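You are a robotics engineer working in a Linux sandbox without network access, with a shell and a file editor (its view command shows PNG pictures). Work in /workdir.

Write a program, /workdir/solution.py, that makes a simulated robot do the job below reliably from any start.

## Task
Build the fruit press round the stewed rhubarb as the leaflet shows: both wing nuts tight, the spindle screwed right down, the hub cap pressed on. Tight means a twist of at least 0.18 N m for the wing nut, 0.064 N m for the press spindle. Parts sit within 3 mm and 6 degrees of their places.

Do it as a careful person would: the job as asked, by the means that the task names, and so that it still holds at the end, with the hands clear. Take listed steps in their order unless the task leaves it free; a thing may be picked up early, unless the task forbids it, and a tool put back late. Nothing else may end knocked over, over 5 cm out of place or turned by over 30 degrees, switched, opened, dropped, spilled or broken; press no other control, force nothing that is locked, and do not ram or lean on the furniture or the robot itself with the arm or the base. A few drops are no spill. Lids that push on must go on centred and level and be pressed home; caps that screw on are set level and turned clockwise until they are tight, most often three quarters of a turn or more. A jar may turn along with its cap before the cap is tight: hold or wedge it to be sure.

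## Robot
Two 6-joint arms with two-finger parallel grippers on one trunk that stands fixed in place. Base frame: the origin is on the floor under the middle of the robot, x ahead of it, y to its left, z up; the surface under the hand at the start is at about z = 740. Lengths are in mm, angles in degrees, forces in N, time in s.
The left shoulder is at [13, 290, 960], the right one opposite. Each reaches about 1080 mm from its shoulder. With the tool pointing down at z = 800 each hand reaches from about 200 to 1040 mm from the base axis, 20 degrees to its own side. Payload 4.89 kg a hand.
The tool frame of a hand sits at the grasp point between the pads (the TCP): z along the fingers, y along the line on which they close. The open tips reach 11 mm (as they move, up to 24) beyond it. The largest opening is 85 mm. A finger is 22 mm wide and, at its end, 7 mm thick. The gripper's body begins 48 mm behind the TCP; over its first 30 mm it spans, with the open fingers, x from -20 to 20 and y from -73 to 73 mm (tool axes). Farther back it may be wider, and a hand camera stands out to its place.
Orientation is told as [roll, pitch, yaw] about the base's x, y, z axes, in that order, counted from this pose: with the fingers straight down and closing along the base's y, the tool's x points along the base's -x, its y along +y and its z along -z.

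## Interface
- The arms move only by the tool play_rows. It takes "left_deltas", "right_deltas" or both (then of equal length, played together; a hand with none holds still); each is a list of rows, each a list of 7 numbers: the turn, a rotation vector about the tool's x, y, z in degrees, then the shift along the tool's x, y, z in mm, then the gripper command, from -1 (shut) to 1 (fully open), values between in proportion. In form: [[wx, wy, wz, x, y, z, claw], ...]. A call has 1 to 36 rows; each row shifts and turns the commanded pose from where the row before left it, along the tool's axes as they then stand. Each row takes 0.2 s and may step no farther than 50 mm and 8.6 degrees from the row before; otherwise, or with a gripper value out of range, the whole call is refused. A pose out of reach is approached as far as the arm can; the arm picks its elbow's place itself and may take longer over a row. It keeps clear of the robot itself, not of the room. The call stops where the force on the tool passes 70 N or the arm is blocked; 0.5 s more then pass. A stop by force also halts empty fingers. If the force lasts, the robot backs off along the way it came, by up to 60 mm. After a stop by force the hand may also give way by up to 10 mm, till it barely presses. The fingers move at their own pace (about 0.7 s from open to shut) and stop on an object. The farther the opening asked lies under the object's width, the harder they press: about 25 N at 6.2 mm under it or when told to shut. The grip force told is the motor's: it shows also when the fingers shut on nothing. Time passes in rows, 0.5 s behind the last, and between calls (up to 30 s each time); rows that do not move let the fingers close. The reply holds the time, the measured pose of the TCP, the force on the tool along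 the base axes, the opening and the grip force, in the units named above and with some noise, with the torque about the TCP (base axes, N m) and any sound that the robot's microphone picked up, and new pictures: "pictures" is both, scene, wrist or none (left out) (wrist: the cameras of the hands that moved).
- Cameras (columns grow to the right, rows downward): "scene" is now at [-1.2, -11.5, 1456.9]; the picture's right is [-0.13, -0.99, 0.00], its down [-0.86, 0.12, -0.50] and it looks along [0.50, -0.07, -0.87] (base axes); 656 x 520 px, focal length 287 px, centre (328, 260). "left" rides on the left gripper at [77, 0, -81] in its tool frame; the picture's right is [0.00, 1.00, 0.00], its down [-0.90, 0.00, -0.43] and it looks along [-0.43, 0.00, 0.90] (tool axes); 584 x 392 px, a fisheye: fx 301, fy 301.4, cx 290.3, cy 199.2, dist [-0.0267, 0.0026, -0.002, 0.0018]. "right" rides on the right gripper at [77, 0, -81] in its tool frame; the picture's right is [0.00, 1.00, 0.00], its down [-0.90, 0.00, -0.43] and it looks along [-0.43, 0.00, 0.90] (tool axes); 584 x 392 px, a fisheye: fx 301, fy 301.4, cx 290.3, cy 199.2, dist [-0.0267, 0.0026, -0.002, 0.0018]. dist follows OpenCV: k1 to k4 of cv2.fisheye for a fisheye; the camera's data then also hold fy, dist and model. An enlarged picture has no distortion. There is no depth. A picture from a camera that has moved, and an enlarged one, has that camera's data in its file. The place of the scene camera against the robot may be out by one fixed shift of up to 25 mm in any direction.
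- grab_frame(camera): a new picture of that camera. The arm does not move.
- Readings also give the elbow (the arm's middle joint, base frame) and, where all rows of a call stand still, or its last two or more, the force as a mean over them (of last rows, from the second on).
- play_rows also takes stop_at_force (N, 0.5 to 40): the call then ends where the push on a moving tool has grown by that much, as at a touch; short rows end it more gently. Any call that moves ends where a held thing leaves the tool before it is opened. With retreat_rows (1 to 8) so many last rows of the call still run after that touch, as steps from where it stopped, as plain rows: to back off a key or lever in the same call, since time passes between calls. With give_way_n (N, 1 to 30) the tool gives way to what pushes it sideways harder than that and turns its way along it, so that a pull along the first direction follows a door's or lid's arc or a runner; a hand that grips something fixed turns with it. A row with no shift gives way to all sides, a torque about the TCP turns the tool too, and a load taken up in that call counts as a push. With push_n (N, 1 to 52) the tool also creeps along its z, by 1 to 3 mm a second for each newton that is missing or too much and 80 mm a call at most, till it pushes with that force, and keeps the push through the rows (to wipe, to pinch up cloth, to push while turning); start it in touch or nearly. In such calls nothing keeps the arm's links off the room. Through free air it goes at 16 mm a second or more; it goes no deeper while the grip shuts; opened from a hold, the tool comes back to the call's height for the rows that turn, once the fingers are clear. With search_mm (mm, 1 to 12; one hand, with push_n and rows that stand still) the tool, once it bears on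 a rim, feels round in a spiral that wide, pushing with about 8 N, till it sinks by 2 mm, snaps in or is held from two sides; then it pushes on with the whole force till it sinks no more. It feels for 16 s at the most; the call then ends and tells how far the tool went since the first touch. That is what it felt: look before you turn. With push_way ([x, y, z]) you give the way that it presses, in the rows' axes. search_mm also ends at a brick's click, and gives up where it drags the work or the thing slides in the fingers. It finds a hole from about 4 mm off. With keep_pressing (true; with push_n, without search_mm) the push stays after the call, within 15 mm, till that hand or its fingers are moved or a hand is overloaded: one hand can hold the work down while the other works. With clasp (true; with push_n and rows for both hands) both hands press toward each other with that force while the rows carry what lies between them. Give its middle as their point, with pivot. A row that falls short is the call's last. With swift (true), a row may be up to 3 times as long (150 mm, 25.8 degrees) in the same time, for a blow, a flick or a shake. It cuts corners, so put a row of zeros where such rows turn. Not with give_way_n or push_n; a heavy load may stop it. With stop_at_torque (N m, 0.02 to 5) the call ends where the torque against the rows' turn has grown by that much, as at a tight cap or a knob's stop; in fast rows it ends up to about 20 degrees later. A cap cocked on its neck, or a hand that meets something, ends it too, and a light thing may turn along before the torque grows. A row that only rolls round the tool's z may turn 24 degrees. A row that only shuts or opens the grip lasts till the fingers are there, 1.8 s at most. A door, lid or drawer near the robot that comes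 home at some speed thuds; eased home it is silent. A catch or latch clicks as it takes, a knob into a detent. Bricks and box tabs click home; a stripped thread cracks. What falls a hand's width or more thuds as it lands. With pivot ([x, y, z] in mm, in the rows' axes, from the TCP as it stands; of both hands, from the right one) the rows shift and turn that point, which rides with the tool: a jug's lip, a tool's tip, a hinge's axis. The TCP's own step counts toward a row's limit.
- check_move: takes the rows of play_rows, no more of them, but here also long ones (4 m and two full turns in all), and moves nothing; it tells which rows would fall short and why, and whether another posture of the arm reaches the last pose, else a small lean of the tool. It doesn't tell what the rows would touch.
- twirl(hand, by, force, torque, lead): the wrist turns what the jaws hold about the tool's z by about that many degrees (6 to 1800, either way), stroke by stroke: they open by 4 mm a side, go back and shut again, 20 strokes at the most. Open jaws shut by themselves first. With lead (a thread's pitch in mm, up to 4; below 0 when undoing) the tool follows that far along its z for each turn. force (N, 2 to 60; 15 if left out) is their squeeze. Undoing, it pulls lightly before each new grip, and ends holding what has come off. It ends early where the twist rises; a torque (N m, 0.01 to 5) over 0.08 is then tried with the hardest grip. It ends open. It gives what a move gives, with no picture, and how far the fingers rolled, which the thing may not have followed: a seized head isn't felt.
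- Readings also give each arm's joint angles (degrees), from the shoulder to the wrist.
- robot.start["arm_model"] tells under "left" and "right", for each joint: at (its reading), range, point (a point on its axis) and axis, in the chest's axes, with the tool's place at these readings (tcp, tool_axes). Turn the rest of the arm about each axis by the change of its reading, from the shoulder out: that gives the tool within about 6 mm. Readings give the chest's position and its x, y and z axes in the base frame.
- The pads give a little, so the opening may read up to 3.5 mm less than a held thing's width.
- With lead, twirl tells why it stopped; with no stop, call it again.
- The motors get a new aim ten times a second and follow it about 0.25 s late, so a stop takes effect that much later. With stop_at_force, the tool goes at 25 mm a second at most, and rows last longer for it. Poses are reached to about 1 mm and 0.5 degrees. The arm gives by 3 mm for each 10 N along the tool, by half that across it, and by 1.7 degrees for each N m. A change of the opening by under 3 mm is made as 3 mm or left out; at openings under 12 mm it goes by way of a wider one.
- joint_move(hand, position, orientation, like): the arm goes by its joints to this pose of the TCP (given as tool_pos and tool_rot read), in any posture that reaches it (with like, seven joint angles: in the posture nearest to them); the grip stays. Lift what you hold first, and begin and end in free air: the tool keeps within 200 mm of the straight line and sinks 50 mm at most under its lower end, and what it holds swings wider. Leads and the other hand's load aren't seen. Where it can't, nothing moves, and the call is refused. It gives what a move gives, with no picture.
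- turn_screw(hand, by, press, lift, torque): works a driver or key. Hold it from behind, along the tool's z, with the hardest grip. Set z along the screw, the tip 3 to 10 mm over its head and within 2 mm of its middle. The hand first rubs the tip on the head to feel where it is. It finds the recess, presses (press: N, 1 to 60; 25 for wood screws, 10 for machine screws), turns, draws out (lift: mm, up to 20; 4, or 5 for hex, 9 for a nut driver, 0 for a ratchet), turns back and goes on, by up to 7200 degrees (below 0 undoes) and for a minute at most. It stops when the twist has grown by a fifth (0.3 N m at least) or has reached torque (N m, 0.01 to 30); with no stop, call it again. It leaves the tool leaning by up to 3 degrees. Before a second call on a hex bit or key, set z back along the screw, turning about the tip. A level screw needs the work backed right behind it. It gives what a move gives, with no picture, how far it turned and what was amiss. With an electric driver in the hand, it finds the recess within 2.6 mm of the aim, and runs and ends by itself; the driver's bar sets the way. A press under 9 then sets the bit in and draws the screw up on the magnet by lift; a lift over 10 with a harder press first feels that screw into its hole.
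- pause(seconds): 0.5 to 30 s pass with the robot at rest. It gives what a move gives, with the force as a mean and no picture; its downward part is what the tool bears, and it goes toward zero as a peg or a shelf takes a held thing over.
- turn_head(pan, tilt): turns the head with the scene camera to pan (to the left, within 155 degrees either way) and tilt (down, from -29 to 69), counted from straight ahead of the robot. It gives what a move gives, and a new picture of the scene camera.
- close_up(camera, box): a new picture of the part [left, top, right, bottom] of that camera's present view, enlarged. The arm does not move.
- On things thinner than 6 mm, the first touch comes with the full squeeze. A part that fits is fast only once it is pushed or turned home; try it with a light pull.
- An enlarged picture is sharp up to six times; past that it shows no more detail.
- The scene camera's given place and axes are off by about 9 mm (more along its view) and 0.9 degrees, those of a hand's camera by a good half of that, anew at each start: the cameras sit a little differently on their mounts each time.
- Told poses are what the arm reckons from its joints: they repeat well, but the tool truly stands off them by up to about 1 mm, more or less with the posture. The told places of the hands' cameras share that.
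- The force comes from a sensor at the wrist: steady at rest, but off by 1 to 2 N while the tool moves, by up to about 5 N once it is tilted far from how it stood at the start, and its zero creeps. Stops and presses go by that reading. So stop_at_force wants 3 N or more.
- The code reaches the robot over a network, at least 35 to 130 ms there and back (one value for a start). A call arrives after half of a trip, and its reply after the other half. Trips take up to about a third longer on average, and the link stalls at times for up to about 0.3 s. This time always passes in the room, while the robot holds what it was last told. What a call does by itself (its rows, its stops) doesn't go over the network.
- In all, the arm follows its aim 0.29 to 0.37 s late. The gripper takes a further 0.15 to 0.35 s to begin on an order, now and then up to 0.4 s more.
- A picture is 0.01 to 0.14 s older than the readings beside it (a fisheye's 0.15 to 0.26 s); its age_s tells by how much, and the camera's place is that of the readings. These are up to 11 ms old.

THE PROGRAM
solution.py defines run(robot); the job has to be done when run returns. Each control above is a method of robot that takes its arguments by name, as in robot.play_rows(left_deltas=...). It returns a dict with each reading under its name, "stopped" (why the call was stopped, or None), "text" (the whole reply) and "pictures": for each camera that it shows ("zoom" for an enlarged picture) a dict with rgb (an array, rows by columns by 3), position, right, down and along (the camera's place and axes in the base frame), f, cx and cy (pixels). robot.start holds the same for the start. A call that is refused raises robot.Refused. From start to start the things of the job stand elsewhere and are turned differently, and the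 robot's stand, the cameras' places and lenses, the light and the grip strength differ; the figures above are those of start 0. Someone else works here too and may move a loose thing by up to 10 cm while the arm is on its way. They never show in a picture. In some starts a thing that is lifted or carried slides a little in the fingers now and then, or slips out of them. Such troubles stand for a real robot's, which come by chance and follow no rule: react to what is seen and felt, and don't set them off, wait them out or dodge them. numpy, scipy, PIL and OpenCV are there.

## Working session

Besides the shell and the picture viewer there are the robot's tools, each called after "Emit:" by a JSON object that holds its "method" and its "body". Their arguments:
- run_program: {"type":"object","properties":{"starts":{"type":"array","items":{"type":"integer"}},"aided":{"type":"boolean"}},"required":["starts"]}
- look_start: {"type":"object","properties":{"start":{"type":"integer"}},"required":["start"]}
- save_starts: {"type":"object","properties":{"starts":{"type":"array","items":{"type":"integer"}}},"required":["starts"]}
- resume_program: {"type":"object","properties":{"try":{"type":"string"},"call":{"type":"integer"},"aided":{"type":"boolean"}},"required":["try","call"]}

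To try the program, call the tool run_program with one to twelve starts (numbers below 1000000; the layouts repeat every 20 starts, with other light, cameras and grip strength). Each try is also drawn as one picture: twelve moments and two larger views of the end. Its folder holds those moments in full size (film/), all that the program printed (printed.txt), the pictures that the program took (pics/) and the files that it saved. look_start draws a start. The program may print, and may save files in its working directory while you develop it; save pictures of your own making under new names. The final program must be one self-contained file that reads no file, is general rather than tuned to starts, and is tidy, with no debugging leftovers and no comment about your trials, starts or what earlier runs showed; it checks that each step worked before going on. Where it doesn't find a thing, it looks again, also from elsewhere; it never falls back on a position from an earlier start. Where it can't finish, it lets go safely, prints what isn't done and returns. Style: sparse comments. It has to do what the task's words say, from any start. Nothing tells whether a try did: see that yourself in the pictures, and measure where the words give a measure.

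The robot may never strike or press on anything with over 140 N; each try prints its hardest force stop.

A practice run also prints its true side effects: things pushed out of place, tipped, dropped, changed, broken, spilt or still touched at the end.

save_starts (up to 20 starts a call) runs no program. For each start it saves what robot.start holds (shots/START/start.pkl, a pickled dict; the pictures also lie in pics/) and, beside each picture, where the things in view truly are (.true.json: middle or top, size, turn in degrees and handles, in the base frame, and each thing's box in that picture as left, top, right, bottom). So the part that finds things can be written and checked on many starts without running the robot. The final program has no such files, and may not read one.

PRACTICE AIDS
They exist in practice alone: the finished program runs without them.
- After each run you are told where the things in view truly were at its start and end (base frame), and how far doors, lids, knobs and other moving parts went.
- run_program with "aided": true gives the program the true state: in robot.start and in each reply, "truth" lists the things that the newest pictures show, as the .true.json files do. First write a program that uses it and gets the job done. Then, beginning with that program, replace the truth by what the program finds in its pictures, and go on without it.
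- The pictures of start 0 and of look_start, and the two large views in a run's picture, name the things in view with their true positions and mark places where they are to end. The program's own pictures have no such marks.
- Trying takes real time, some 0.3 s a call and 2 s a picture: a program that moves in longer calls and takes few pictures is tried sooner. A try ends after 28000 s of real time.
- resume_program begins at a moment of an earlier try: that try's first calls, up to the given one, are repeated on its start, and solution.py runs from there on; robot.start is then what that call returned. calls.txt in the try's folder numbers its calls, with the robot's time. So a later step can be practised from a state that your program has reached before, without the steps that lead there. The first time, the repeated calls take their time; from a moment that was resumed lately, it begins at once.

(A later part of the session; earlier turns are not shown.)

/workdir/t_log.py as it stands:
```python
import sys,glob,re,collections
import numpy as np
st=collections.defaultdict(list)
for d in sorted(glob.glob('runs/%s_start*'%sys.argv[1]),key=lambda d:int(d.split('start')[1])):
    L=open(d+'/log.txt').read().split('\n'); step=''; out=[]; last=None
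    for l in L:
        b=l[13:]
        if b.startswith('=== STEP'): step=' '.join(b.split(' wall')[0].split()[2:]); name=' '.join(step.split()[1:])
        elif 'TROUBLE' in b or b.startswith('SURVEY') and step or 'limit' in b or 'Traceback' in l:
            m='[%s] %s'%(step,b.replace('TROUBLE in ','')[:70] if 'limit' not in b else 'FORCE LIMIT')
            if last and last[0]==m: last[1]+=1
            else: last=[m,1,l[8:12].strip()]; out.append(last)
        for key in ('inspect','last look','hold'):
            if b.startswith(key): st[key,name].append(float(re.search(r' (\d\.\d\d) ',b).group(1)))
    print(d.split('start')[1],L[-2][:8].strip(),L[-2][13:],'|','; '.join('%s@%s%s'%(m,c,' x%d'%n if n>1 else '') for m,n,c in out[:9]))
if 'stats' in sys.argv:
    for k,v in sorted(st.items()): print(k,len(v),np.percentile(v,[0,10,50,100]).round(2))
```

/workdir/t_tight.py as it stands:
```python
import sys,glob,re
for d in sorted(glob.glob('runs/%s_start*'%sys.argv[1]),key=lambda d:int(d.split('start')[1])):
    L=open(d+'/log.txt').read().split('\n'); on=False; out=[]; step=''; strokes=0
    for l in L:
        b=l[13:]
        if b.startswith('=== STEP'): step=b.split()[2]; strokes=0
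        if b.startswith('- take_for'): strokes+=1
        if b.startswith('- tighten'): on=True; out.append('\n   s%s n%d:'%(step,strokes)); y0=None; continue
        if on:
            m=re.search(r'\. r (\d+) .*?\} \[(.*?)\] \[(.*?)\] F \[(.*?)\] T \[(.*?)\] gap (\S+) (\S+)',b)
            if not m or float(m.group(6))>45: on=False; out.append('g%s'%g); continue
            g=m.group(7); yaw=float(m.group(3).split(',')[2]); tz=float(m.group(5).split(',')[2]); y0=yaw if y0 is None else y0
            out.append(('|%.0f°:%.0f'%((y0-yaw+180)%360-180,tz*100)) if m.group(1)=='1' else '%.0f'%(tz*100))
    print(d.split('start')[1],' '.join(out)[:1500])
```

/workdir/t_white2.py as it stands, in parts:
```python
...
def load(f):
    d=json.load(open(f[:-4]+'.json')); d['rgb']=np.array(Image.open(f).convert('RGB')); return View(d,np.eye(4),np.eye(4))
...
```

Emit:
{"method": "run_program", "body": {"starts": [240,242,247,249,251,252,256,244,250,254,255,259]}}

```text
start 240: the program ran to its end; ended at 1805 s after 1055 calls; force stops 0; side effects: none; picture: runs/037_start240/film.png
truly, at the start (base frame, mm): juice pan middle [315.0, 165.0, 761.0], turned -90.0 degrees; press basket middle [491.0, 153.0, 786.0], turned -136.0 degrees; half-round board middle [305.0, 299.0, 764.0], turned 0.0 degrees; pressing block middle [375.0, -501.0, 755.0], turned -51.0 degrees; spacer collar middle [242.0, -468.0, 761.0], turned -32.0 degrees; thick washer middle [395.0, -230.0, 758.0], turned -90.0 degrees; half-round board middle [503.0, 315.0, 764.0], turned -82.0 degrees; pressing block middle [226.0, -369.0, 759.0], turned 177.0 degrees; spacer collar middle [295.0, -430.0, 761.0], turned 123.0 degrees; thick washer middle [395.0, -290.0, 758.0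], turned -90.0 degrees; pressure pad middle [254.0, -248.0, 756.0], turned 121.0 degrees; cross beam middle [500.0, -60.0, 759.0], turned -90.0 degrees; hand wheel middle [485.0, -340.0, 759.0], turned -90.0 degrees; wing nut middle [361.0, -373.0, 757.0], turned -136.0 degrees; wing nut middle [400.0, -425.0, 760.0], turned -90.0 degrees; press spindle middle [452.0, -212.0, 763.0], turned 49.0 degrees
truly, at the end (base frame, mm): juice pan middle [341.0, -60.0, 785.0], turned -150.0 degrees; press basket middle [341.0, -60.0, 814.0], turned -70.0 degrees; half-round board middle [363.0, -61.0, 837.0], turned -90.0 degrees; pressing block middle [340.0, -80.0, 863.0], turned 90.0 degrees; thick washer middle [340.0, 39.0, 920.0], turned -61.0 degrees; half-round board middle [316.0, -60.0, 837.0], turned 90.0 degrees; pressing block middle [340.0, -40.0, 863.0], turned -90.0 degrees; spacer collar middle [341.0, 40.0, 887.0], turned -58.0 degrees; thick washer middle [339.0, -159.0, 920.0], turned -75.0 degrees; pressure pad middle [340.0, -60.0, 880.0], turned -149.0 degrees; cross beam middle [340.0, -60.0, 909.0], turned -90.0 degrees; hand wheel middle [340.0, -60.0, 964.0], turned -30.0 degrees; wing nut middle [340.0, 40.0, 933.0], turned 58.0 degrees; wing nut middle [340.0, -160.0, 933.0], turned -136.0 degrees; press spindle middle [340.0, -60.0, 936.0], turned 36.0 degrees; hub cap middle [340.0, -60.0, 984.0], turned 35.0 degrees

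start 242: the program ran to its end; ended at 1703 s after 997 calls; force stops 0; side effects: none; picture: runs/037_start242/film.png
truly, at the start (base frame, mm): juice pan middle [300.0, 209.0, 761.0], turned -173.0 degrees; press basket middle [480.0, 215.0, 786.0], turned -90.0 degrees; half-round board middle [305.0, 348.0, 764.0], turned 0.0 degrees; pressing block middle [227.0, 9.0, 759.0], turned 3.0 degrees; spacer collar middle [224.0, -323.0, 761.0], turned -37.0 degrees; thick washer middle [395.0, -180.0, 758.0], turned -90.0 degrees; half-round board middle [529.0, 346.0, 764.0], turned -93.0 degrees; pressing block middle [326.0, -281.0, 759.0], turned 178.0 degrees; spacer collar middle [240.0, -373.0, 761.0], turned -123.0 degrees; thick washer middle [395.0, -240.0, 758.0], turned -90.0 degrees; pressure pad middle [367.0, -451.0, 747.0], turned 0.0 degrees; cross beam middle [500.0, -10.0, 759.0], turned -90.0 degrees; hand wheel middle [485.0, -290.0, 759.0], turned -90.0 degrees; wing nut middle [279.0, -248.0, 757.0], turned -12.0 degrees; wing nut middle [292.0, -431.0, 748.0], turned 78.0 degrees; press spindle middle [490.0, -190.0, 797.0], turned -90.0 degrees
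truly, at the end (base frame, mm): juice pan middle [340.0, -11.0, 785.0], turned 150.0 degrees; press basket middle [341.0, -11.0, 814.0], turned -30.0 degrees; half-round board middle [364.0, -11.0, 837.0], turned -90.0 degrees; pressing block middle [340.0, 10.0, 863.0], turned -91.0 degrees; spacer collar middle [341.0, 90.0, 887.0], turned 68.0 degrees; thick washer middle [340.0, 90.0, 920.0], turned -60.0 degrees; half-round board middle [316.0, -11.0, 837.0], turned 90.0 degrees; pressing block middle [340.0, -29.0, 863.0], turned -90.0 degrees; spacer collar middle [340.0, -110.0, 887.0], turned -77.0 degrees; thick washer middle [340.0, -110.0, 920.0], turned -75.0 degrees; pressure pad middle [340.0, -10.0, 880.0], turned 75.0 degrees; cross beam middle [340.0, -9.0, 909.0], turned -90.0 degrees; hand wheel middle [340.0, -10.0, 964.0], turned -31.0 degrees; wing nut middle [340.0, 90.0, 933.0], turned -9.0 degrees; wing nut middle [340.0, -110.0, 933.0], turned 50.0 degrees; press spindle middle [340.0, -9.0, 936.0], turned -53.0 degrees

start 247: the program ran to its end; ended at 2002 s after 1114 calls; force stops 0; side effects: none; picture: runs/037_start247/film.png
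truly, at the start (base frame, mm): juice pan middle [303.0, 216.0, 761.0], turned -172.0 degrees; press basket middle [480.0, 215.0, 786.0], turned -90.0 degrees; half-round board middle [382.0, 362.0, 764.0], turned -142.0 degrees; pressing block middle [319.0, -232.0, 759.0], turned 109.0 degrees; spacer collar middle [201.0, -138.0, 750.0], turned -90.0 degrees; thick washer middle [395.0, -180.0, 758.0], turned -90.0 degrees; half-round board middle [493.0, 335.0, 764.0], turned 118.0 degrees; pressing block middle [271.0, -419.0, 759.0], turned -90.0 degrees; spacer collar middle [357.0, -347.0, 761.0], turned 92.0 degrees; thick washer middle [395.0, -240.0, 758.0], turned -90.0 degrees; pressure pad middle [226.0, -256.0, 756.0], turned -155.0 degrees; cross beam middle [504.0, 17.0, 759.0], turned -111.0 degrees; hand wheel middle [514.0, -311.0, 759.0], turned -161.0 degrees; wing nut middle [409.0, -323.0, 757.0], turned -42.0 degrees; wing nut middle [341.0, -444.0, 748.0], turned -90.0 degrees; press spindle middle [482.0, -233.0, 764.0], turned -16.0 degrees
truly, at the end (base frame, mm): juice pan middle [340.0, -9.0, 785.0], turned 149.0 degrees; press basket middle [340.0, -9.0, 814.0], turned -30.0 degrees; half-round board middle [365.0, -9.0, 837.0], turned -90.0 degrees; pressing block middle [340.0, 10.0, 863.0], turned 90.0 degrees; spacer collar middle [341.0, 90.0, 887.0], turned 18.0 degrees; thick washer middle [341.0, 90.0, 920.0], turned -61.0 degrees; half-round board middle [317.0, -9.0, 837.0], turned 90.0 degrees; pressing block middle [341.0, -30.0, 863.0], turned 90.0 degrees; spacer collar middle [341.0, -109.0, 887.0], turned 132.0 degrees; thick washer middle [340.0, -109.0, 920.0], turned -81.0 degrees; pressure pad middle [341.0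, -9.0, 880.0], turned -125.0 degrees; cross beam middle [340.0, -10.0, 909.0], turned -90.0 degrees; hand wheel middle [340.0, -10.0, 964.0], turned -91.0 degrees; wing nut middle [340.0, 90.0, 933.0], turned 67.0 degrees; wing nut middle [340.0, -110.0, 933.0], turned -130.0 degrees; press spindle middle [340.0, -10.0, 936.0], turned 15.0 degrees

start 249: the program ran to its end; ended at 1635 s after 981 calls; force stops 0; side effects: none; picture: runs/037_start249/film.png
truly, at the start (base frame, mm): juice pan middle [315.0, 115.0, 761.0], turned -90.0 degrees; press basket middle [480.0, 115.0, 786.0], turned -90.0 degrees; half-round board middle [305.0, 249.0, 764.0], turned 0.0 degrees; pressing block middle [244.0, -276.0, 759.0], turned -59.0 degrees; spacer collar middle [227.0, -483.0, 761.0], turned 172.0 degrees; thick washer middle [395.0, -280.0, 758.0], turned -90.0 degrees; half-round board middle [538.0, 222.0, 764.0], turned -171.0 degrees; pressing block middle [307.0, -390.0, 759.0], turned 12.0 degrees; spacer collar middle [417.0, -461.0, 761.0], turned 167.0 degrees; thick washer middle [395.0, -340.0, 758.0], turned -90.0 degrees; pressure pad middle [338.0, -550.0, 747.0], turned -71.0 degrees; cross beam middle [500.0, -110.0, 759.0], turned -90.0 degrees; hand wheel middle [485.0, -390.0, 759.0], turned -90.0 degrees; wing nut middle [370.0, -405.0, 760.0], turned -90.0 degrees; wing nut middle [461.0, -547.0, 748.0], turned 85.0 degrees; press spindle middle [490.0, -290.0, 797.0], turned -90.0 degrees
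truly, at the end (base frame, mm): juice pan middle [341.0, -111.0, 785.0], turned -153.0 degrees; press basket middle [342.0, -110.0, 814.0], turned -70.0 degrees; half-round board middle [364.0, -110.0, 837.0], turned -90.0 degrees; pressing block middle [339.0, -90.0, 863.0], turned -3.0 degrees; spacer collar middle [340.0, -210.0, 887.0], turned 142.0 degrees; thick washer middle [340.0, -10.0, 920.0], turned -43.0 degrees; half-round board middle [317.0, -110.0, 837.0], turned 90.0 degrees; pressing block middle [340.0, -130.0, 863.0], turned 90.0 degrees; spacer collar middle [340.0, -10.0, 887.0], turned -130.0 degrees; thick washer middle [340.0, -210.0, 920.0], turned -70.0 degrees; pressure pad middle [341.0, -111.0, 880.0], turned 5.0 degrees; cross beam middle [340.0, -110.0, 909.0], turned -90.0 degrees; hand wheel middle [341.0, -110.0, 964.0], turned -32.0 degrees; wing nut middle [340.0, -10.0, 933.0], turned 62.0 degrees; wing nut middle [340.0, -210.0, 933.0], turned 32.0 degrees; press spindle middle [340.0, -110.0, 936.0], turned -56.0 degrees

start 251: the program ran to its end; ended at 2037 s after 1094 calls; force stops 0; side effects: none; picture: runs/037_start251/film.png
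truly, at the start (base frame, mm): juice pan middle [315.0, 215.0, 761.0], turned -90.0 degrees; press basket middle [480.0, 215.0, 786.0], turned -90.0 degrees; half-round board middle [286.0, 367.0, 764.0], turned -81.0 degrees; pressing block middle [222.0, -176.0, 759.0], turned 74.0 degrees; spacer collar middle [234.0, -386.0, 761.0], turned -122.0 degrees; thick washer middle [395.0, -180.0, 758.0], turned -90.0 degrees; half-round board middle [435.0, 349.0, 764.0], turned 0.0 degrees; pressing block middle [221.0, -444.0, 750.0], turned -85.0 degrees; spacer collar middle [328.0, -409.0, 761.0], turned -115.0 degrees; thick washer middle [395.0, -240.0, 758.0], turned -90.0 degrees; pressure pad middle [396.0, -432.0, 753.0], turned -25.0 degrees; cross beam middle [500.0, -10.0, 759.0], turned -90.0 degrees; hand wheel middle [485.0, -290.0, 759.0], turned -90.0 degrees; wing nut middle [393.0, -301.0, 757.0], turned 83.0 degrees; wing nut middle [289.0, -414.0, 757.0], turned -74.0 degrees; press spindle middle [450.0, -205.0, 764.0], turned 115.0 degrees
truly, at the end (base frame, mm): juice pan middle [340.0, -11.0, 785.0], turned -149.0 degrees; press basket middle [340.0, -9.0, 814.0], turned -30.0 degrees; half-round board middle [316.0, -9.0, 837.0], turned 90.0 degrees; pressing block middle [340.0, 10.0, 863.0], turned 90.0 degrees; thick washer middle [340.0, 89.0, 920.0], turned -60.0 degrees; half-round board middle [363.0, -10.0, 837.0], turned -90.0 degrees; pressing block middle [340.0, -30.0, 863.0], turned 136.0 degrees; spacer collar middle [340.0, -110.0, 887.0], turned 34.0 degrees; thick washer middle [339.0, -109.0, 920.0], turned -60.0 degrees; pressure pad middle [340.0, -10.0, 880.0], turned 79.0 degrees; cross beam middle [340.0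, -9.0, 909.0], turned -90.0 degrees; hand wheel middle [340.0, -10.0, 964.0], turned -89.0 degrees; wing nut middle [340.0, 90.0, 933.0], turned 171.0 degrees; wing nut middle [340.0, -110.0, 933.0], turned 51.0 degrees; press spindle middle [340.0, -9.0, 936.0], turned 37.0 degrees; hub cap middle [340.0, -9.0, 984.0], turned 56.0 degrees

start 252: the program ran to its end; ended at 1687 s after 983 calls; force stops 0; side effects: none; picture: runs/037_start252/film.png
truly, at the start (base frame, mm): juice pan middle [315.0, 115.0, 761.0], turned -90.0 degrees; press basket middle [472.0, 129.0, 786.0], turned -12.0 degrees; half-round board middle [313.0, 257.0, 764.0], turned -171.0 degrees; pressing block middle [370.0, -554.0, 755.0], turned -36.0 degrees; spacer collar middle [298.0, -463.0, 761.0], turned -118.0 degrees; thick washer middle [395.0, -280.0, 758.0], turned -90.0 degrees; half-round board middle [454.0, 261.0, 764.0], turned 35.0 degrees; pressing block middle [241.0, -546.0, 750.0], turned 83.0 degrees; spacer collar middle [519.0, -548.0, 752.0], turned -94.0 degrees; thick washer middle [395.0, -340.0, 758.0], turned -90.0 degrees; pressure pad middle [285.0, -407.0, 756.0], turned -90.0 degrees; cross beam middle [500.0, -110.0, 759.0], turned -90.0 degrees; hand wheel middle [485.0, -390.0, 759.0], turned -90.0 degrees; wing nut middle [375.0, -398.0, 757.0], turned 56.0 degrees; wing nut middle [356.0, -474.0, 757.0], turned -13.0 degrees; press spindle middle [490.0, -290.0, 797.0], turned -90.0 degrees
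truly, at the end (base frame, mm): juice pan middle [340.0, -110.0, 785.0], turned -151.0 degrees; press basket middle [341.0, -110.0, 814.0], turned 10.0 degrees; half-round board middle [364.0, -110.0, 837.0], turned -90.0 degrees; pressing block middle [340.0, -90.0, 863.0], turned 90.0 degrees; spacer collar middle [341.0, -10.0, 887.0], turned 46.0 degrees; thick washer middle [340.0, -10.0, 920.0], turned -60.0 degrees; half-round board middle [317.0, -110.0, 837.0], turned 90.0 degrees; pressing block middle [338.0, -131.0, 863.0], turned -90.0 degrees; spacer collar middle [340.0, -210.0, 887.0], turned -49.0 degrees; thick washer middle [339.0, -210.0, 920.0], turned -75.0 degrees; pressure pad middle [340.0, -110.0, 880.0], turned -105.0 degrees; cross beam middle [340.0, -110.0, 909.0], turned -90.0 degrees; hand wheel middle [340.0, -110.0, 964.0], turned -30.0 degrees; wing nut middle [340.0, -10.0, 933.0], turned 60.0 degrees; wing nut middle [340.0, -210.0, 933.0], turned 29.0 degrees; press spindle middle [340.0, -110.0, 936.0], turned -57.0 degrees

start 256: the program ran to its end; ended at 1790 s after 1043 calls; force stops 0; side effects: none; picture: runs/037_start256/film.png
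truly, at the start (base frame, mm): juice pan middle [315.0, 165.0, 761.0], turned -90.0 degrees; press basket middle [480.0, 165.0, 786.0], turned -90.0 degrees; half-round board middle [294.0, 298.0, 764.0], turned -9.0 degrees; pressing block middle [224.0, -71.0, 759.0], turned 175.0 degrees; spacer collar middle [489.0, -490.0, 750.0], turned -3.0 degrees; thick washer middle [395.0, -230.0, 758.0], turned -90.0 degrees; half-round board middle [495.0, 288.0, 764.0], turned 75.0 degrees; pressing block middle [295.0, -290.0, 759.0], turned -90.0 degrees; spacer collar middle [326.0, -366.0, 761.0], turned 72.0 degrees; thick washer middle [395.0, -290.0, 758.0], turned -90.0 degrees; pressure pad middle [236.0, -454.0, 756.0], turned 37.0 degrees; cross beam middle [500.0, -60.0, 759.0], turned -90.0 degrees; hand wheel middle [485.0, -340.0, 759.0], turned -90.0 degrees; wing nut middle [401.0, -393.0, 757.0], turned 18.0 degrees; wing nut middle [369.0, -492.0, 748.0], turned -173.0 degrees; press spindle middle [452.0, -249.0, 764.0], turned 100.0 degrees
truly, at the end (base frame, mm): juice pan middle [342.0, -60.0, 785.0], turned -153.0 degrees; press basket middle [341.0, -60.0, 814.0], turned -30.0 degrees; half-round board middle [364.0, -60.0, 837.0], turned -90.0 degrees; pressing block middle [342.0, -40.0, 863.0], turned 90.0 degrees; spacer collar middle [340.0, -160.0, 887.0], turned 51.0 degrees; thick washer middle [340.0, 41.0, 920.0], turned -60.0 degrees; half-round board middle [317.0, -59.0, 837.0], turned 90.0 degrees; pressing block middle [340.0, -80.0, 863.0], turned -90.0 degrees; spacer collar middle [341.0, 40.0, 887.0], turned 132.0 degrees; thick washer middle [340.0, -160.0, 920.0], turned -75.0 degrees; pressure pad middle [341.0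, -60.0, 880.0], turned 157.0 degrees; cross beam middle [340.0, -60.0, 909.0], turned -90.0 degrees; hand wheel middle [340.0, -60.0, 964.0], turned -29.0 degrees; wing nut middle [340.0, 40.0, 933.0], turned 56.0 degrees; wing nut middle [340.0, -160.0, 933.0], turned 43.0 degrees; press spindle middle [340.0, -60.0, 936.0], turned 122.0 degrees

start 244: the program ran to its end; ended at 1801 s after 1044 calls; force stops 0; side effects: none; picture: runs/037_start244/film.png
truly, at the start (base frame, mm): juice pan middle [365.0, 165.0, 761.0], turned -90.0 degrees; press basket middle [530.0, 165.0, 786.0], turned -90.0 degrees; half-round board middle [335.0, 301.0, 764.0], turned -83.0 degrees; pressing block middle [439.0, -492.0, 750.0], turned 96.0 degrees; spacer collar middle [293.0, -493.0, 750.0], turned 3.0 degrees; thick washer middle [445.0, -230.0, 758.0], turned -90.0 degrees; half-round board middle [521.0, 322.0, 764.0], turned -2.0 degrees; pressing block middle [352.0, -243.0, 759.0], turned -48.0 degrees; spacer collar middle [353.0, -420.0, 761.0], turned 118.0 degrees; thick washer middle [445.0, -290.0, 758.0], turned -90.0 degrees; pressure pad middle [335.0, -357.0, 756.0], turned -90.0 degrees; cross beam middle [550.0, -60.0, 759.0], turned -90.0 degrees; hand wheel middle [535.0, -340.0, 759.0], turned -90.0 degrees; wing nut middle [473.0, -415.0, 757.0], turned 162.0 degrees; wing nut middle [515.0, -492.0, 748.0], turned -163.0 degrees; press spindle middle [534.0, -205.0, 764.0], turned -156.0 degrees
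truly, at the end (base frame, mm): juice pan middle [391.0, -59.0, 785.0], turned -149.0 degrees; press basket middle [392.0, -59.0, 814.0], turned -30.0 degrees; half-round board middle [414.0, -60.0, 837.0], turned -89.0 degrees; pressing block middle [390.0, -79.0, 863.0], turned -64.0 degrees; spacer collar middle [389.0, -160.0, 887.0], turned -107.0 degrees; thick washer middle [390.0, 39.0, 920.0], turned -60.0 degrees; half-round board middle [367.0, -60.0, 837.0], turned 90.0 degrees; pressing block middle [390.0, -40.0, 863.0], turned -91.0 degrees; spacer collar middle [390.0, 40.0, 887.0], turned -167.0 degrees; thick washer middle [390.0, -161.0, 920.0], turned -75.0 degrees; pressure pad middle [390.0, -60.0, 880.0], turned -46.0 degrees; cross beam middle [390.0, -59.0, 909.0], turned -90.0 degrees; hand wheel middle [391.0, -60.0, 964.0], turned -30.0 degrees; wing nut middle [390.0, 40.0, 933.0], turned 58.0 degrees; wing nut middle [390.0, -160.0, 933.0], turned 40.0 degrees; press spindle middle [390.0, -59.0, 936.0], turned 1.0 degrees

start 250: the program ran to its end; ended at 1708 s after 1020 calls; force stops 0; side effects: none; picture: runs/037_start250/film.png
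truly, at the start (base frame, mm): juice pan middle [365.0, 215.0, 761.0], turned -90.0 degrees; press basket middle [530.0, 215.0, 786.0], turned -90.0 degrees; half-round board middle [344.0, 346.0, 764.0], turned -24.0 degrees; pressing block middle [346.0, -314.0, 759.0], turned 102.0 degrees; spacer collar middle [365.0, -445.0, 750.0], turned 2.0 degrees; thick washer middle [445.0, -180.0, 758.0], turned -90.0 degrees; half-round board middle [556.0, 359.0, 764.0], turned 20.0 degrees; pressing block middle [309.0, -396.0, 759.0], turned 167.0 degrees; spacer collar middle [320.0, -224.0, 761.0], turned -55.0 degrees; thick washer middle [445.0, -240.0, 758.0], turned -90.0 degrees; pressure pad middle [549.0, -393.0, 756.0], turned -47.0 degrees; cross beam middle [550.0, -10.0, 759.0], turned -90.0 degrees; hand wheel middle [535.0, -290.0, 759.0], turned -90.0 degrees; wing nut middle [445.0, -297.0, 757.0], turned -157.0 degrees; wing nut middle [416.0, -425.0, 748.0], turned 155.0 degrees; press spindle middle [492.0, -179.0, 764.0], turned 67.0 degrees
truly, at the end (base frame, mm): juice pan middle [389.0, -10.0, 785.0], turned -29.0 degrees; press basket middle [390.0, -9.0, 814.0], turned -51.0 degrees; half-round board middle [414.0, -10.0, 837.0], turned -90.0 degrees; pressing block middle [389.0, 11.0, 863.0], turned 90.0 degrees; thick washer middle [389.0, 90.0, 920.0], turned -60.0 degrees; half-round board middle [367.0, -10.0, 837.0], turned 90.0 degrees; pressing block middle [390.0, -29.0, 863.0], turned -90.0 degrees; spacer collar middle [390.0, 91.0, 887.0], turned -25.0 degrees; thick washer middle [390.0, -110.0, 920.0], turned -76.0 degrees; pressure pad middle [391.0, -9.0, 880.0], turned -2.0 degrees; cross beam middle [390.0, -9.0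, 909.0], turned -90.0 degrees; hand wheel middle [390.0, -10.0, 964.0], turned -30.0 degrees; wing nut middle [390.0, 90.0, 933.0], turned 63.0 degrees; wing nut middle [390.0, -110.0, 933.0], turned 50.0 degrees; press spindle middle [390.0, -9.0, 936.0], turned -105.0 degrees; hub cap middle [390.0, -9.0, 984.0], turned -74.0 degrees

start 254: the program ran to its end; ended at 1838 s after 1034 calls; force stops 0; side effects: none; picture: runs/037_start254/film.png
truly, at the start (base frame, mm): juice pan middle [365.0, 115.0, 761.0], turned -90.0 degrees; press basket middle [544.0, 125.0, 786.0], turned 20.0 degrees; half-round board middle [355.0, 249.0, 764.0], turned 0.0 degrees; pressing block middle [284.0, -276.0, 759.0], turned 104.0 degrees; spacer collar middle [299.0, -498.0, 761.0], turned 136.0 degrees; thick washer middle [445.0, -280.0, 758.0], turned -90.0 degrees; half-round board middle [485.0, 249.0, 764.0], turned 0.0 degrees; pressing block middle [386.0, -472.0, 759.0], turned 103.0 degrees; spacer collar middle [278.0, -413.0, 761.0], turned 154.0 degrees; thick washer middle [445.0, -340.0, 758.0], turned -90.0 degrees; pressure pad middle [335.0, -407.0, 756.0], turned -90.0 degrees; cross beam middle [550.0, -110.0, 759.0], turned -90.0 degrees; hand wheel middle [535.0, -390.0, 759.0], turned -90.0 degrees; wing nut middle [442.0, -414.0, 757.0], turned 59.0 degrees; wing nut middle [381.0, -533.0, 749.0], turned 18.0 degrees; press spindle middle [495.0, -307.0, 764.0], turned 161.0 degrees
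truly, at the end (base frame, mm): juice pan middle [391.0, -111.0, 785.0], turned -151.0 degrees; press basket middle [390.0, -111.0, 814.0], turned 50.0 degrees; half-round board middle [413.0, -112.0, 837.0], turned -90.0 degrees; pressing block middle [390.0, -90.0, 863.0], turned 90.0 degrees; spacer collar middle [390.0, -210.0, 887.0], turned -90.0 degrees; thick washer middle [390.0, -9.0, 920.0], turned -60.0 degrees; half-round board middle [366.0, -110.0, 837.0], turned 90.0 degrees; pressing block middle [390.0, -130.0, 863.0], turned 90.0 degrees; spacer collar middle [389.0, -10.0, 887.0], turned -66.0 degrees; thick washer middle [390.0, -211.0, 920.0], turned -76.0 degrees; pressure pad middle [390.0, -109.0, 880.0], turned -75.0 degrees; cross beam middle [390.0, -109.0, 909.0], turned -90.0 degrees; hand wheel middle [390.0, -109.0, 964.0], turned -90.0 degrees; wing nut middle [390.0, -10.0, 933.0], turned 60.0 degrees; wing nut middle [390.0, -210.0, 933.0], turned 30.0 degrees; press spindle middle [390.0, -109.0, 936.0], turned 114.0 degrees

start 255: the program ran to its end; ended at 1806 s after 1055 calls; force stops 0; side effects: none; picture: runs/037_start255/film.png
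truly, at the start (base frame, mm): juice pan middle [335.0, 232.0, 761.0], turned -177.0 degrees; press basket middle [561.0, 179.0, 786.0], turned -180.0 degrees; half-round board middle [468.0, 357.0, 764.0], turned -102.0 degrees; pressing block middle [277.0, -183.0, 759.0], turned 35.0 degrees; spacer collar middle [301.0, -379.0, 761.0], turned 95.0 degrees; thick washer middle [445.0, -180.0, 758.0], turned -90.0 degrees; half-round board middle [577.0, 344.0, 764.0], turned -19.0 degrees; pressing block middle [292.0, -283.0, 759.0], turned -65.0 degrees; spacer collar middle [490.0, -181.0, 761.0], turned -179.0 degrees; thick washer middle [445.0, -240.0, 758.0], turned -90.0 degrees; pressure pad middle [493.0, -450.0, 747.0], turned 145.0 degrees; cross beam middle [509.0, -38.0, 759.0], turned 89.0 degrees; hand wheel middle [535.0, -290.0, 759.0], turned -90.0 degrees; wing nut middle [412.0, -261.0, 757.0], turned -91.0 degrees; wing nut middle [463.0, -363.0, 757.0], turned -121.0 degrees; press spindle middle [558.0, -103.0, 764.0], turned -105.0 degrees
truly, at the end (base frame, mm): juice pan middle [391.0, -10.0, 785.0], turned 90.0 degrees; press basket middle [391.0, -10.0, 814.0], turned -150.0 degrees; half-round board middle [414.0, -11.0, 837.0], turned -90.0 degrees; pressing block middle [390.0, 10.0, 863.0], turned 90.0 degrees; spacer collar middle [389.0, -110.0, 887.0], turned 148.0 degrees; thick washer middle [389.0, 89.0, 920.0], turned -63.0 degrees; half-round board middle [366.0, -10.0, 837.0], turned 90.0 degrees; pressing block middle [389.0, -30.0, 863.0], turned 90.0 degrees; spacer collar middle [390.0, 90.0, 887.0], turned -149.0 degrees; thick washer middle [389.0, -110.0, 920.0], turned -48.0 degrees; pressure pad middle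 [390.0, -10.0, 880.0], turned -155.0 degrees; cross beam middle [390.0, -11.0, 909.0], turned 90.0 degrees; hand wheel middle [390.0, -10.0, 964.0], turned -91.0 degrees; wing nut middle [390.0, 90.0, 933.0], turned 61.0 degrees; wing nut middle [390.0, -110.0, 933.0], turned 50.0 degrees; press spindle middle [390.0, -11.0, 936.0], turned 17.0 degrees

start 259: the program ran to its end; ended at 2037 s after 1189 calls; force stops 0; side effects: none; picture: runs/037_start259/film.png
truly, at the start (base frame, mm): juice pan middle [365.0, 165.0, 761.0], turned -90.0 degrees; press basket middle [530.0, 165.0, 786.0], turned -90.0 degrees; half-round board middle [355.0, 299.0, 764.0], turned 0.0 degrees; pressing block middle [339.0, -272.0, 759.0], turned -178.0 degrees; spacer collar middle [371.0, -457.0, 761.0], turned 59.0 degrees; thick washer middle [445.0, -230.0, 758.0], turned -90.0 degrees; half-round board middle [556.0, 279.0, 764.0], turned 145.0 degrees; pressing block middle [297.0, -489.0, 750.0], turned 75.0 degrees; spacer collar middle [495.0, -425.0, 761.0], turned 3.0 degrees; thick washer middle [445.0, -290.0, 758.0], turned -90.0 degrees; pressure pad middle [289.0, -390.0, 756.0], turned -179.0 degrees; cross beam middle [550.0, -60.0, 759.0], turned -90.0 degrees; hand wheel middle [523.0, -338.0, 759.0], turned 165.0 degrees; wing nut middle [431.0, -382.0, 757.0], turned -153.0 degrees; wing nut middle [452.0, -485.0, 748.0], turned 32.0 degrees; press spindle middle [566.0, -212.0, 764.0], turned 68.0 degrees
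truly, at the end (base frame, mm): juice pan middle [390.0, -61.0, 785.0], turned -30.0 degrees; press basket middle [390.0, -60.0, 814.0], turned -50.0 degrees; half-round board middle [414.0, -60.0, 837.0], turned -90.0 degrees; pressing block middle [390.0, -40.0, 863.0], turned -90.0 degrees; spacer collar middle [390.0, -160.0, 887.0], turned 104.0 degrees; thick washer middle [391.0, 40.0, 920.0], turned -60.0 degrees; half-round board middle [367.0, -61.0, 837.0], turned 89.0 degrees; pressing block middle [391.0, -80.0, 863.0], turned -90.0 degrees; spacer collar middle [391.0, 40.0, 887.0], turned 63.0 degrees; thick washer middle [389.0, -160.0, 920.0], turned -75.0 degrees; pressure pad middle [389.0, -59.0, 880.0], turned -44.0 degrees; cross beam middle [390.0, -60.0, 909.0], turned -90.0 degrees; hand wheel middle [390.0, -60.0, 964.0], turned -150.0 degrees; wing nut middle [390.0, 40.0, 933.0], turned 58.0 degrees; wing nut middle [390.0, -160.0, 933.0], turned 37.0 degrees; press spindle middle [390.0, -60.0, 936.0], turned 112.0 degrees
```

```bash
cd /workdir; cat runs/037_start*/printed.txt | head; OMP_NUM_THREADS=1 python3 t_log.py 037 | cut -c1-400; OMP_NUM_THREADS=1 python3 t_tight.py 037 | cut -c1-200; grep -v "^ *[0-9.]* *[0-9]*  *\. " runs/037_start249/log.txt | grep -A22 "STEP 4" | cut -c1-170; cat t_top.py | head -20
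```

```text
240 1804.8 END done 17 wall 3144 cpu 230 | [5 pressing block] pick : the pressing block has moved@239
242 1703.5 END done 17 wall 2857 cpu 235 | 
244 1801.0 END done 17 wall 2982 cpu 225 | 
247 2001.6 END done 17 wall 3107 cpu 269 | [5 pressing block] put : stopped in row 9 (right hand): the held thing left the tool; the@240; [13 wing nut] put : stopped in row 6 (right hand): the held thing left the tool; the@693
249 1635.0 END done 17 wall 2736 cpu 221 | [4 pressing block] put : stopped in row 5 (right hand): the held thing left the tool; the@208
250 1708.0 END done 17 wall 2861 cpu 237 | 
251 2036.5 END done 17 wall 3123 cpu 321 | [5 pressing block] pick : stopped in row 5 (left hand): the held thing left the tool; the@247; [12 wing nut] put : stopped in row 4 (left hand): the held thing left the tool; the @515; [12 wing nut] SURVEY@532
252 1687.2 END done 17 wall 2771 cpu 228 | 
254 1837.6 END done 17 wall 2925 cpu 247 | [7 spacer collar] pick : stopped in row 5 (right hand): the held thing left the tool; th@304
255 1806.2 END done 17 wall 2979 cpu 241 | [5 pressing block] put : stopped in row 5 (right hand): the held thing left the tool; the@247
256 1789.9 END done 17 wall 2977 cpu 234 | [9 cross beam] pick : stopped in row 5 (right hand): the held thing left the tool; th@373
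259 2037.1 END done 17 wall 3235 cpu 293 | [0 juice pan] pick : the juice pan has moved@71
240 
   s12 n11: -13 |2°:16 6 |5°:21 12 |8°:23 16 |11°:29 20 |14°:35 22 |17°:38 23 |20°:46 33 |23°:49 34 |26°:57 43 g23.8 
   s13 n11: -15 |3°:17 15 |6°:19 8 |8°:24 18 |11°:30 22 |14°:31 25 |17°:39 29 |20°:45 24 g24.0 
   s14 n2: -2 |3°:1 -1 |6°:0 -2 |9°:2 1 |12°:1 -1 |15°:3 1 |18°:0 -1 |21°:0 -1 |24°:0 -1 |27°:0 0 |30°:1 -1 |33°:0 -1 |36°:2 1 |39°:1 -1 |42°:1 1 |45°:-1 -1 |48°:-2 -3 |51°:2 1 |54°:4 3 |57°:3 1 |60°:
   s14 n4: -6 |2°:9 8 |6°:7 7 |8°:11 9 |12°:10 10 |12°:0 0 g0.0
242 
   s12 n11: g0.0 
   s13 n11: -11 |3°:12 10 |6°:18 15 |8°:23 16 |11°:30 17 |14°:33 29 |17°:41 25 |20°:44 38 |23°:51 28 g25.4 
   s14 n4: -8 |3°:7 7 |6°:11 10 |9°:10 10 |9°:-1 -1 g0.1
244 
   s12 n11: -8 |3°:17 15 |5°:19 12 |8°:25 18 |12°:29 18 |14°:31 19 |17°:37 23 |20°:42 27 |23°:46 33 |26°:55 42 g24.4 
   s13 n11: -11 |3°:17 12 |6°:21 12 |8°:24 11 |11°:26 22 |14°:35 24 |17°:40 31 |20°:44 21 |23°:48 37 |26°:56 33 g25.3 
   s14 n2: 3 |3°:4 4 |6°:4 4 |9°:4 3 |12°:2 2 |15°:4 3 |18°:2 1 |21°:4 4 |24°:2 2 |27°:2 1 |30°:4 4 |33°:5 5 |36°:4 3 |39°:3 3 |42°:3 2 |45°:4 3 |48°:3 2 |51°:1 1 |54°:4 3 |57°:5 5 |60°:5 5 |63°:5 5 |
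   s14 n4: -6 |3°:11 10 |6°:14 13 |9°:15 14 |12°:16 15 |12°:4 0 g0.1
247 
   s12 n11: -10 |2°:12 9 |5°:21 15 |8°:27 21 |11°:32 17 |14°:35 21 |17°:41 28 |20°:46 30 |23°:52 32 g24.9 
   s13 n11: -3 |2°:20 11 |6°:23 13 |8°:28 22 |12°:30 17 |14°:38 33 |17°:42 22 |20°:45 30 |23°:52 33 g24.8 
   s14 n4: -5 |2°:10 10 |6°:12 11 |8°:14 13 |12°:14 12 |12°:2 2 g0.1
249 
   s12 n11: -10 |3°:14 10 |6°:18 13 |9°:21 15 |12°:25 18 |14°:29 23 |17°:38 25 |20°:42 30 g19.9 
   s13 n11: -5 |2°:16 7 |5°:16 6 |8°:21 11 |11°:26 18 |14°:30 12 |17°:32 27 |20°:42 25 |23°:46 34 g19.3 
   s14 n4: -7 |3°:6 5 |6°:10 9 |9°:7 7 |12°:9 9 |15°:12 10 |15°:0 -3 g0.0
250 
   s12 n11: 5 |3°:9 5 |6°:4 2 |9°:4 -2 |12°:2 -1 |15°:3 -2 |18°:11 6 |21°:12 5 |24°:19 11 |27°:19 15 |29°:24 23 |32°:25 22 |36°:34 26 |38°:43 33 |41°:44 29 g27.4 
   s13 n11: -8 |2°:6 5 |6°:4 -1 |9°:0 -5 |12°:0 -4 |15°:12 7 |18°:12 9 |21°:14 8 |23°:17 7 |26°:21 19 |29°:24 22 |32°:31 27 |35°:34 32 |38°:36 22 |41°:47 22 |44°:51 38 g28.0 
   s14 n4: -5 |2°:8 8 |6°:10 10 |8°:11 10 |8°:-1 -2 g0.0
251 
   s12 n11: g0.0 
   s13 n11: -6 |2°:10 3 |5°:17 12 |9°:17 12 |11°:26 17 |14°:31 20 |17°:37 24 |20°:40 26 |23°:47 31 g19.8 
   s14 n4: -13 |3°:6 4 |6°:7 6 |9°:8 7 |9°:-4 -4 g0.1
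252 
   s12 n11: -11 |2°:14 8 |5°:21 15 |8°:22 19 |11°:29 22 |14°:29 20 |17°:35 26 |20°:42 27 |23°:52 38 g25.6 
   s13 n11: -8 |2°:14 13 |5°:16 12 |8°:20 9 |11°:21 13 |14°:20 24 |17°:24 21 |20°:40 24 |23°:44 33 |26°:47 40 g25.5 
   s14 n4: -11 |3°:9 8 |6°:9 8 |9°:11 11 |9°:-2 -3 g0.1
254 
   s12 n11: -10 |2°:12 8 |5°:19 14 |8°:25 18 |11°:29 16 |14°:33 22 |17°:41 30 |20°:44 35 |23°:46 33 g24.0 
   s13 n11: -6 |2°:19 8 |5°:20 11 |8°:25 18 |11°:32 21 |14°:37 21 |17°:38 28 |20°:47 40 |23°:55 31 g23.9 
   s14 n4: -8 |3°:12 10 |6°:11 9 |9°:15 11 |9°:3 2 g0.0
255 
   s12 n11: -6 |2°:17 11 |5°:23 17 |8°:28 21 |11°:33 24 |14°:36 27 |17°:41 30 |20°:49 36 g20.6 
   s13 n11: -3 |2°:20 16 |5°:27 13 |8°:32 22 |11°:37 24 |14°:39 26 |17°:47 32 |20°:50 45 g20.4 
   s14 n4: -7 |3°:10 10 |6°:12 11 |9°:14 12 |12°:13 13 |12°:1 0 g0.0
256 
   s12 n11: -7 |3°:16 9 |6°:19 12 |9°:16 10 |12°:12 7 |15°:7 0 |18°:6 0 |21°:0 -5 |24°:3 0 |27°:17 8 |30°:26 15 |32°:28 18 |36°:33 17 |38°:35 27 |41°:42 20 |44°:52 23 |47°:55 41 |50°:62 38 g41.4 
   s13 n11: -8 |3°:17 10 |6°:17 -1 |9°:13 -7 |12°:9 -8 |15°:4 0 |18°:1 -7 |21°:2 -6 |24°:16 7 |26°:22 13 |29°:26 12 |32°:29 28 |35°:31 9 |38°:39 28 |41°:42 27 g40.6 
   s14 n4: -6 |2°:9 9 |6°:9 9 |8°:11 10 |9°:0 0 g0.0
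259 
   s12 n11: -13 |3°:14 9 |6°:14 6 |9°:11 0 |12°:7 -7 |15°:2 -9 |18°:-3 -7 |21°:-5 -10 |24°:1 -8 |27°:17 10 |30°:19 11 |32°:23 16 |35°:29 19 |38°:34 17 |41°:40 27 |44°:41 35 |47°:50 22 g43.9 
   s13 n11: -6 |2°:12 4 |6°:13 8 |9°:10 3 |12°:6 -9 |15°:1 -11 |18°:-3 -10 |21°:-7 -17 |24°:-1 -14 |26°:14 5 |29°:19 15 |32°:23 16 |35°:24 18 |38°:31 15 |41°:37 12 |44°:45 9 |47°:48 36 |50°:54 45 g43.
   s14 n4: -13 |3°:3 3 |6°:6 4 |9°:7 4 |11°:8 5 |12°:-4 -6 g0.1
  313.8  186 === STEP 4 pressing block wall 626 cpu 84
  332.9  195 inspect pressing block 0.80 [ 243.3 -276.   748.8] tilt 0.7 yaw 31.2 moved 0.8 0.4 miss 209.0 -104.4 31.1 roll -0
  332.9  195 - pick right
  332.9  195 plan right pinch [ 0.  0. 11.] facing 0 lean 12 depth 3 aside 0 pressing block [ 247.1 -273.8  780.8] tilt 168.0 yaw -148.8
  342.0  200 last look 0.96 [ 243.3 -276.2  748.9] tilt 0.1 yaw 31.4 moved 0.1 0.2
  348.4  205 hold 0.96 shift [-0.1  0.2  0.1] turn [ 0.2  0.6 -0.1] gap 19.8
  348.4  205 - put right
  352.1  208 TROUBLE in put : stopped in row 5 (right hand): the held thing left the tool; the commanded pose is now the measured one
  352.1  208 - recover right
  373.1  222 inspect pressing block 1.00 [ 273.7 -276.3  748.1] tilt 1.6 yaw 33.6 moved 200.2 2.9 miss 197.2 -105.1 33.5 roll -0
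  373.1  222 - pick right
  373.1  222 plan left pinch [ 0.  0. 11.] facing 0 lean 0 depth 7 aside 0 pressing block [ 273.9 -276.5  777.3] tilt 180.0 yaw -146.4
  390.1  230 last look 0.92 [ 275.7 -276.5  748.9] tilt 0.0 yaw 33.6 moved 1.8 0.0
  396.2  235 hold 0.91 shift [-0.3  0.2  0.5] turn [0.  0.1 0.2] gap 19.8
  396.2  235 - put left
  402.5  239 hold 0.93 shift [-0.2 -0.2  0.1] turn [-0.4 -0.1 -0. ] gap 19.8
  402.5  239 - lower left
  415.9  250 inspect pressing block 0.94 [340.1 -89.5 851.7] tilt 0.3 yaw 0.2 moved 0.5 0.3 miss 0.7 -1.1 0.4 roll 0
  415.9  250 === STEP 5 pressing block wall 730 cpu 93
  435.3  260 inspect pressing block 0.83 [ 306.9 -389.7  748.1] tilt 2.0 yaw 102.4 moved 2.0 5.9 miss 261.4 -105.2 77.8 roll 0
  435.3  260 - pick right
  435.3  260 plan right pinch [-15.   0.  11.] facing 1 lean 24 depth 5 aside 0 pressing block [ 311.5 -412.1  777.6] tilt 156.0 yaw 102.4
  443.9  265 last look 1.00 [ 306.1 -389.4  748.9] tilt 0.0 yaw 102.3 moved 0.6 0.1
"""t_top.py RUN START z call... : views rectified onto the plane z (base frame) round the press"""
from t_survey import *
ims=[]
for c in sys.argv[4:]:
    f=min(glob.glob('runs/%s_start%s/v*.pkl'%tuple(sys.argv[1:3])),key=lambda f:abs(int(f[-8:-4])-int(c))); v=load_view(f)
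    B=v.d['base']; s=np.arange(-60,60,0.25); x,y=np.meshgrid(s,-s)
    P=apply(B,np.c_[x.ravel(),y.ravel(),np.full(x.size,float(sys.argv[3]))])
    im=v.sample(v.project(P).reshape(*x.shape,2),v.rgb)
    im=(255*(im/255.)**0.6).astype(np.uint8)[...,::-1].copy()
    for a in (-30,-10,10,30): cv2.line(im,(int((a+60)*4),0),(int((a+60)*4),480),(0,255,0),1)
    cv2.putText(im,str(v.call),(4,24),0,.9,(0,255,255),2); ims.append(im)
n=3; ims+=[ims[0]*0]*(-len(ims)%n)
cv2.imwrite('pics/m.png',np.vstack([np.hstack(ims[i:i+n]) for i in range(0,len(ims),n)]))
```

```bash
cd /workdir && for r in 026 027 034 037; do echo -n "$r: "; for d in runs/${r}_start*; do echo -n "$(grep -c 'TROUBLE.*left the tool' $d/log.txt) "; done; echo; done; OMP_NUM_THREADS=1 python3 t_top.py 037 249 124 247 250 280 283; grep -h -o '"name": "pressing block"[^}]*"size": [^]]*]' shots/4/pics/000_scene.true.json | head -3; python3 -c "
import json
for s in (4,9,11):
  for t in json.load(open('shots/%d/pics/000_scene.true.json'%s))['things']:
    if 'block' in t['name']: print(s,t)"
```

```text
026: 0 0 3 0 0 0 2 0 1 0 0 3 
027: 1 0 1 0 0 3 0 1 0 0 1 2 
034: 0 1 0 3 0 0 1 1 0 2 0 0 
037: 0 0 0 2 1 0 2 0 1 1 1 0 
"name": "pressing block", "centre": [439.0, -492.0, 750.0], "size": [20.0, 80.0, 20.0]
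"name": "pressing block", "centre": [352.0, -243.0, 759.0], "size": [20.0, 80.0, 20.0]
4 {'name': 'pressing block', 'centre': [439.0, -492.0, 750.0], 'size': [20.0, 80.0, 20.0], 'yaw': 96.0, 'tilt': 90, 'foot_top_z': [740.0, 760.0], 'box': [421, 217, 439, 239]}
4 {'name': 'pressing block', 'centre': [352.0, -243.0, 759.0], 'size': [20.0, 80.0, 20.0], 'yaw': -48.0, 'tilt': 0, 'foot_top_z': [749.0, 769.0], 'box': [358, 251, 383, 271]}
9 {'name': 'pressing block', 'centre': [244.0, -276.0, 759.0], 'size': [20.0, 80.0, 20.0], 'yaw': -59.0, 'tilt': 0, 'foot_top_z': [749.0, 769.0], 'box': [371, 271, 397, 295]}
9 {'name': 'pressing block', 'centre': [307.0, -390.0, 759.0], 'size': [20.0, 80.0, 20.0], 'yaw': 12.0, 'tilt': 0, 'foot_top_z': [749.0, 769.0], 'box': [398, 249, 424, 266]}
11 {'name': 'pressing block', 'centre': [222.0, -176.0, 759.0], 'size': [20.0, 80.0, 20.0], 'yaw': 74.0, 'tilt': 0, 'foot_top_z': [749.0, 769.0], 'box': [385, 296, 397, 326]}
11 {'name': 'pressing block', 'centre': [221.0, -444.0, 750.0], 'size': [20.0, 80.0, 20.0], 'yaw': -85.0, 'tilt': 90, 'foot_top_z': [740.0, 760.0]}
```

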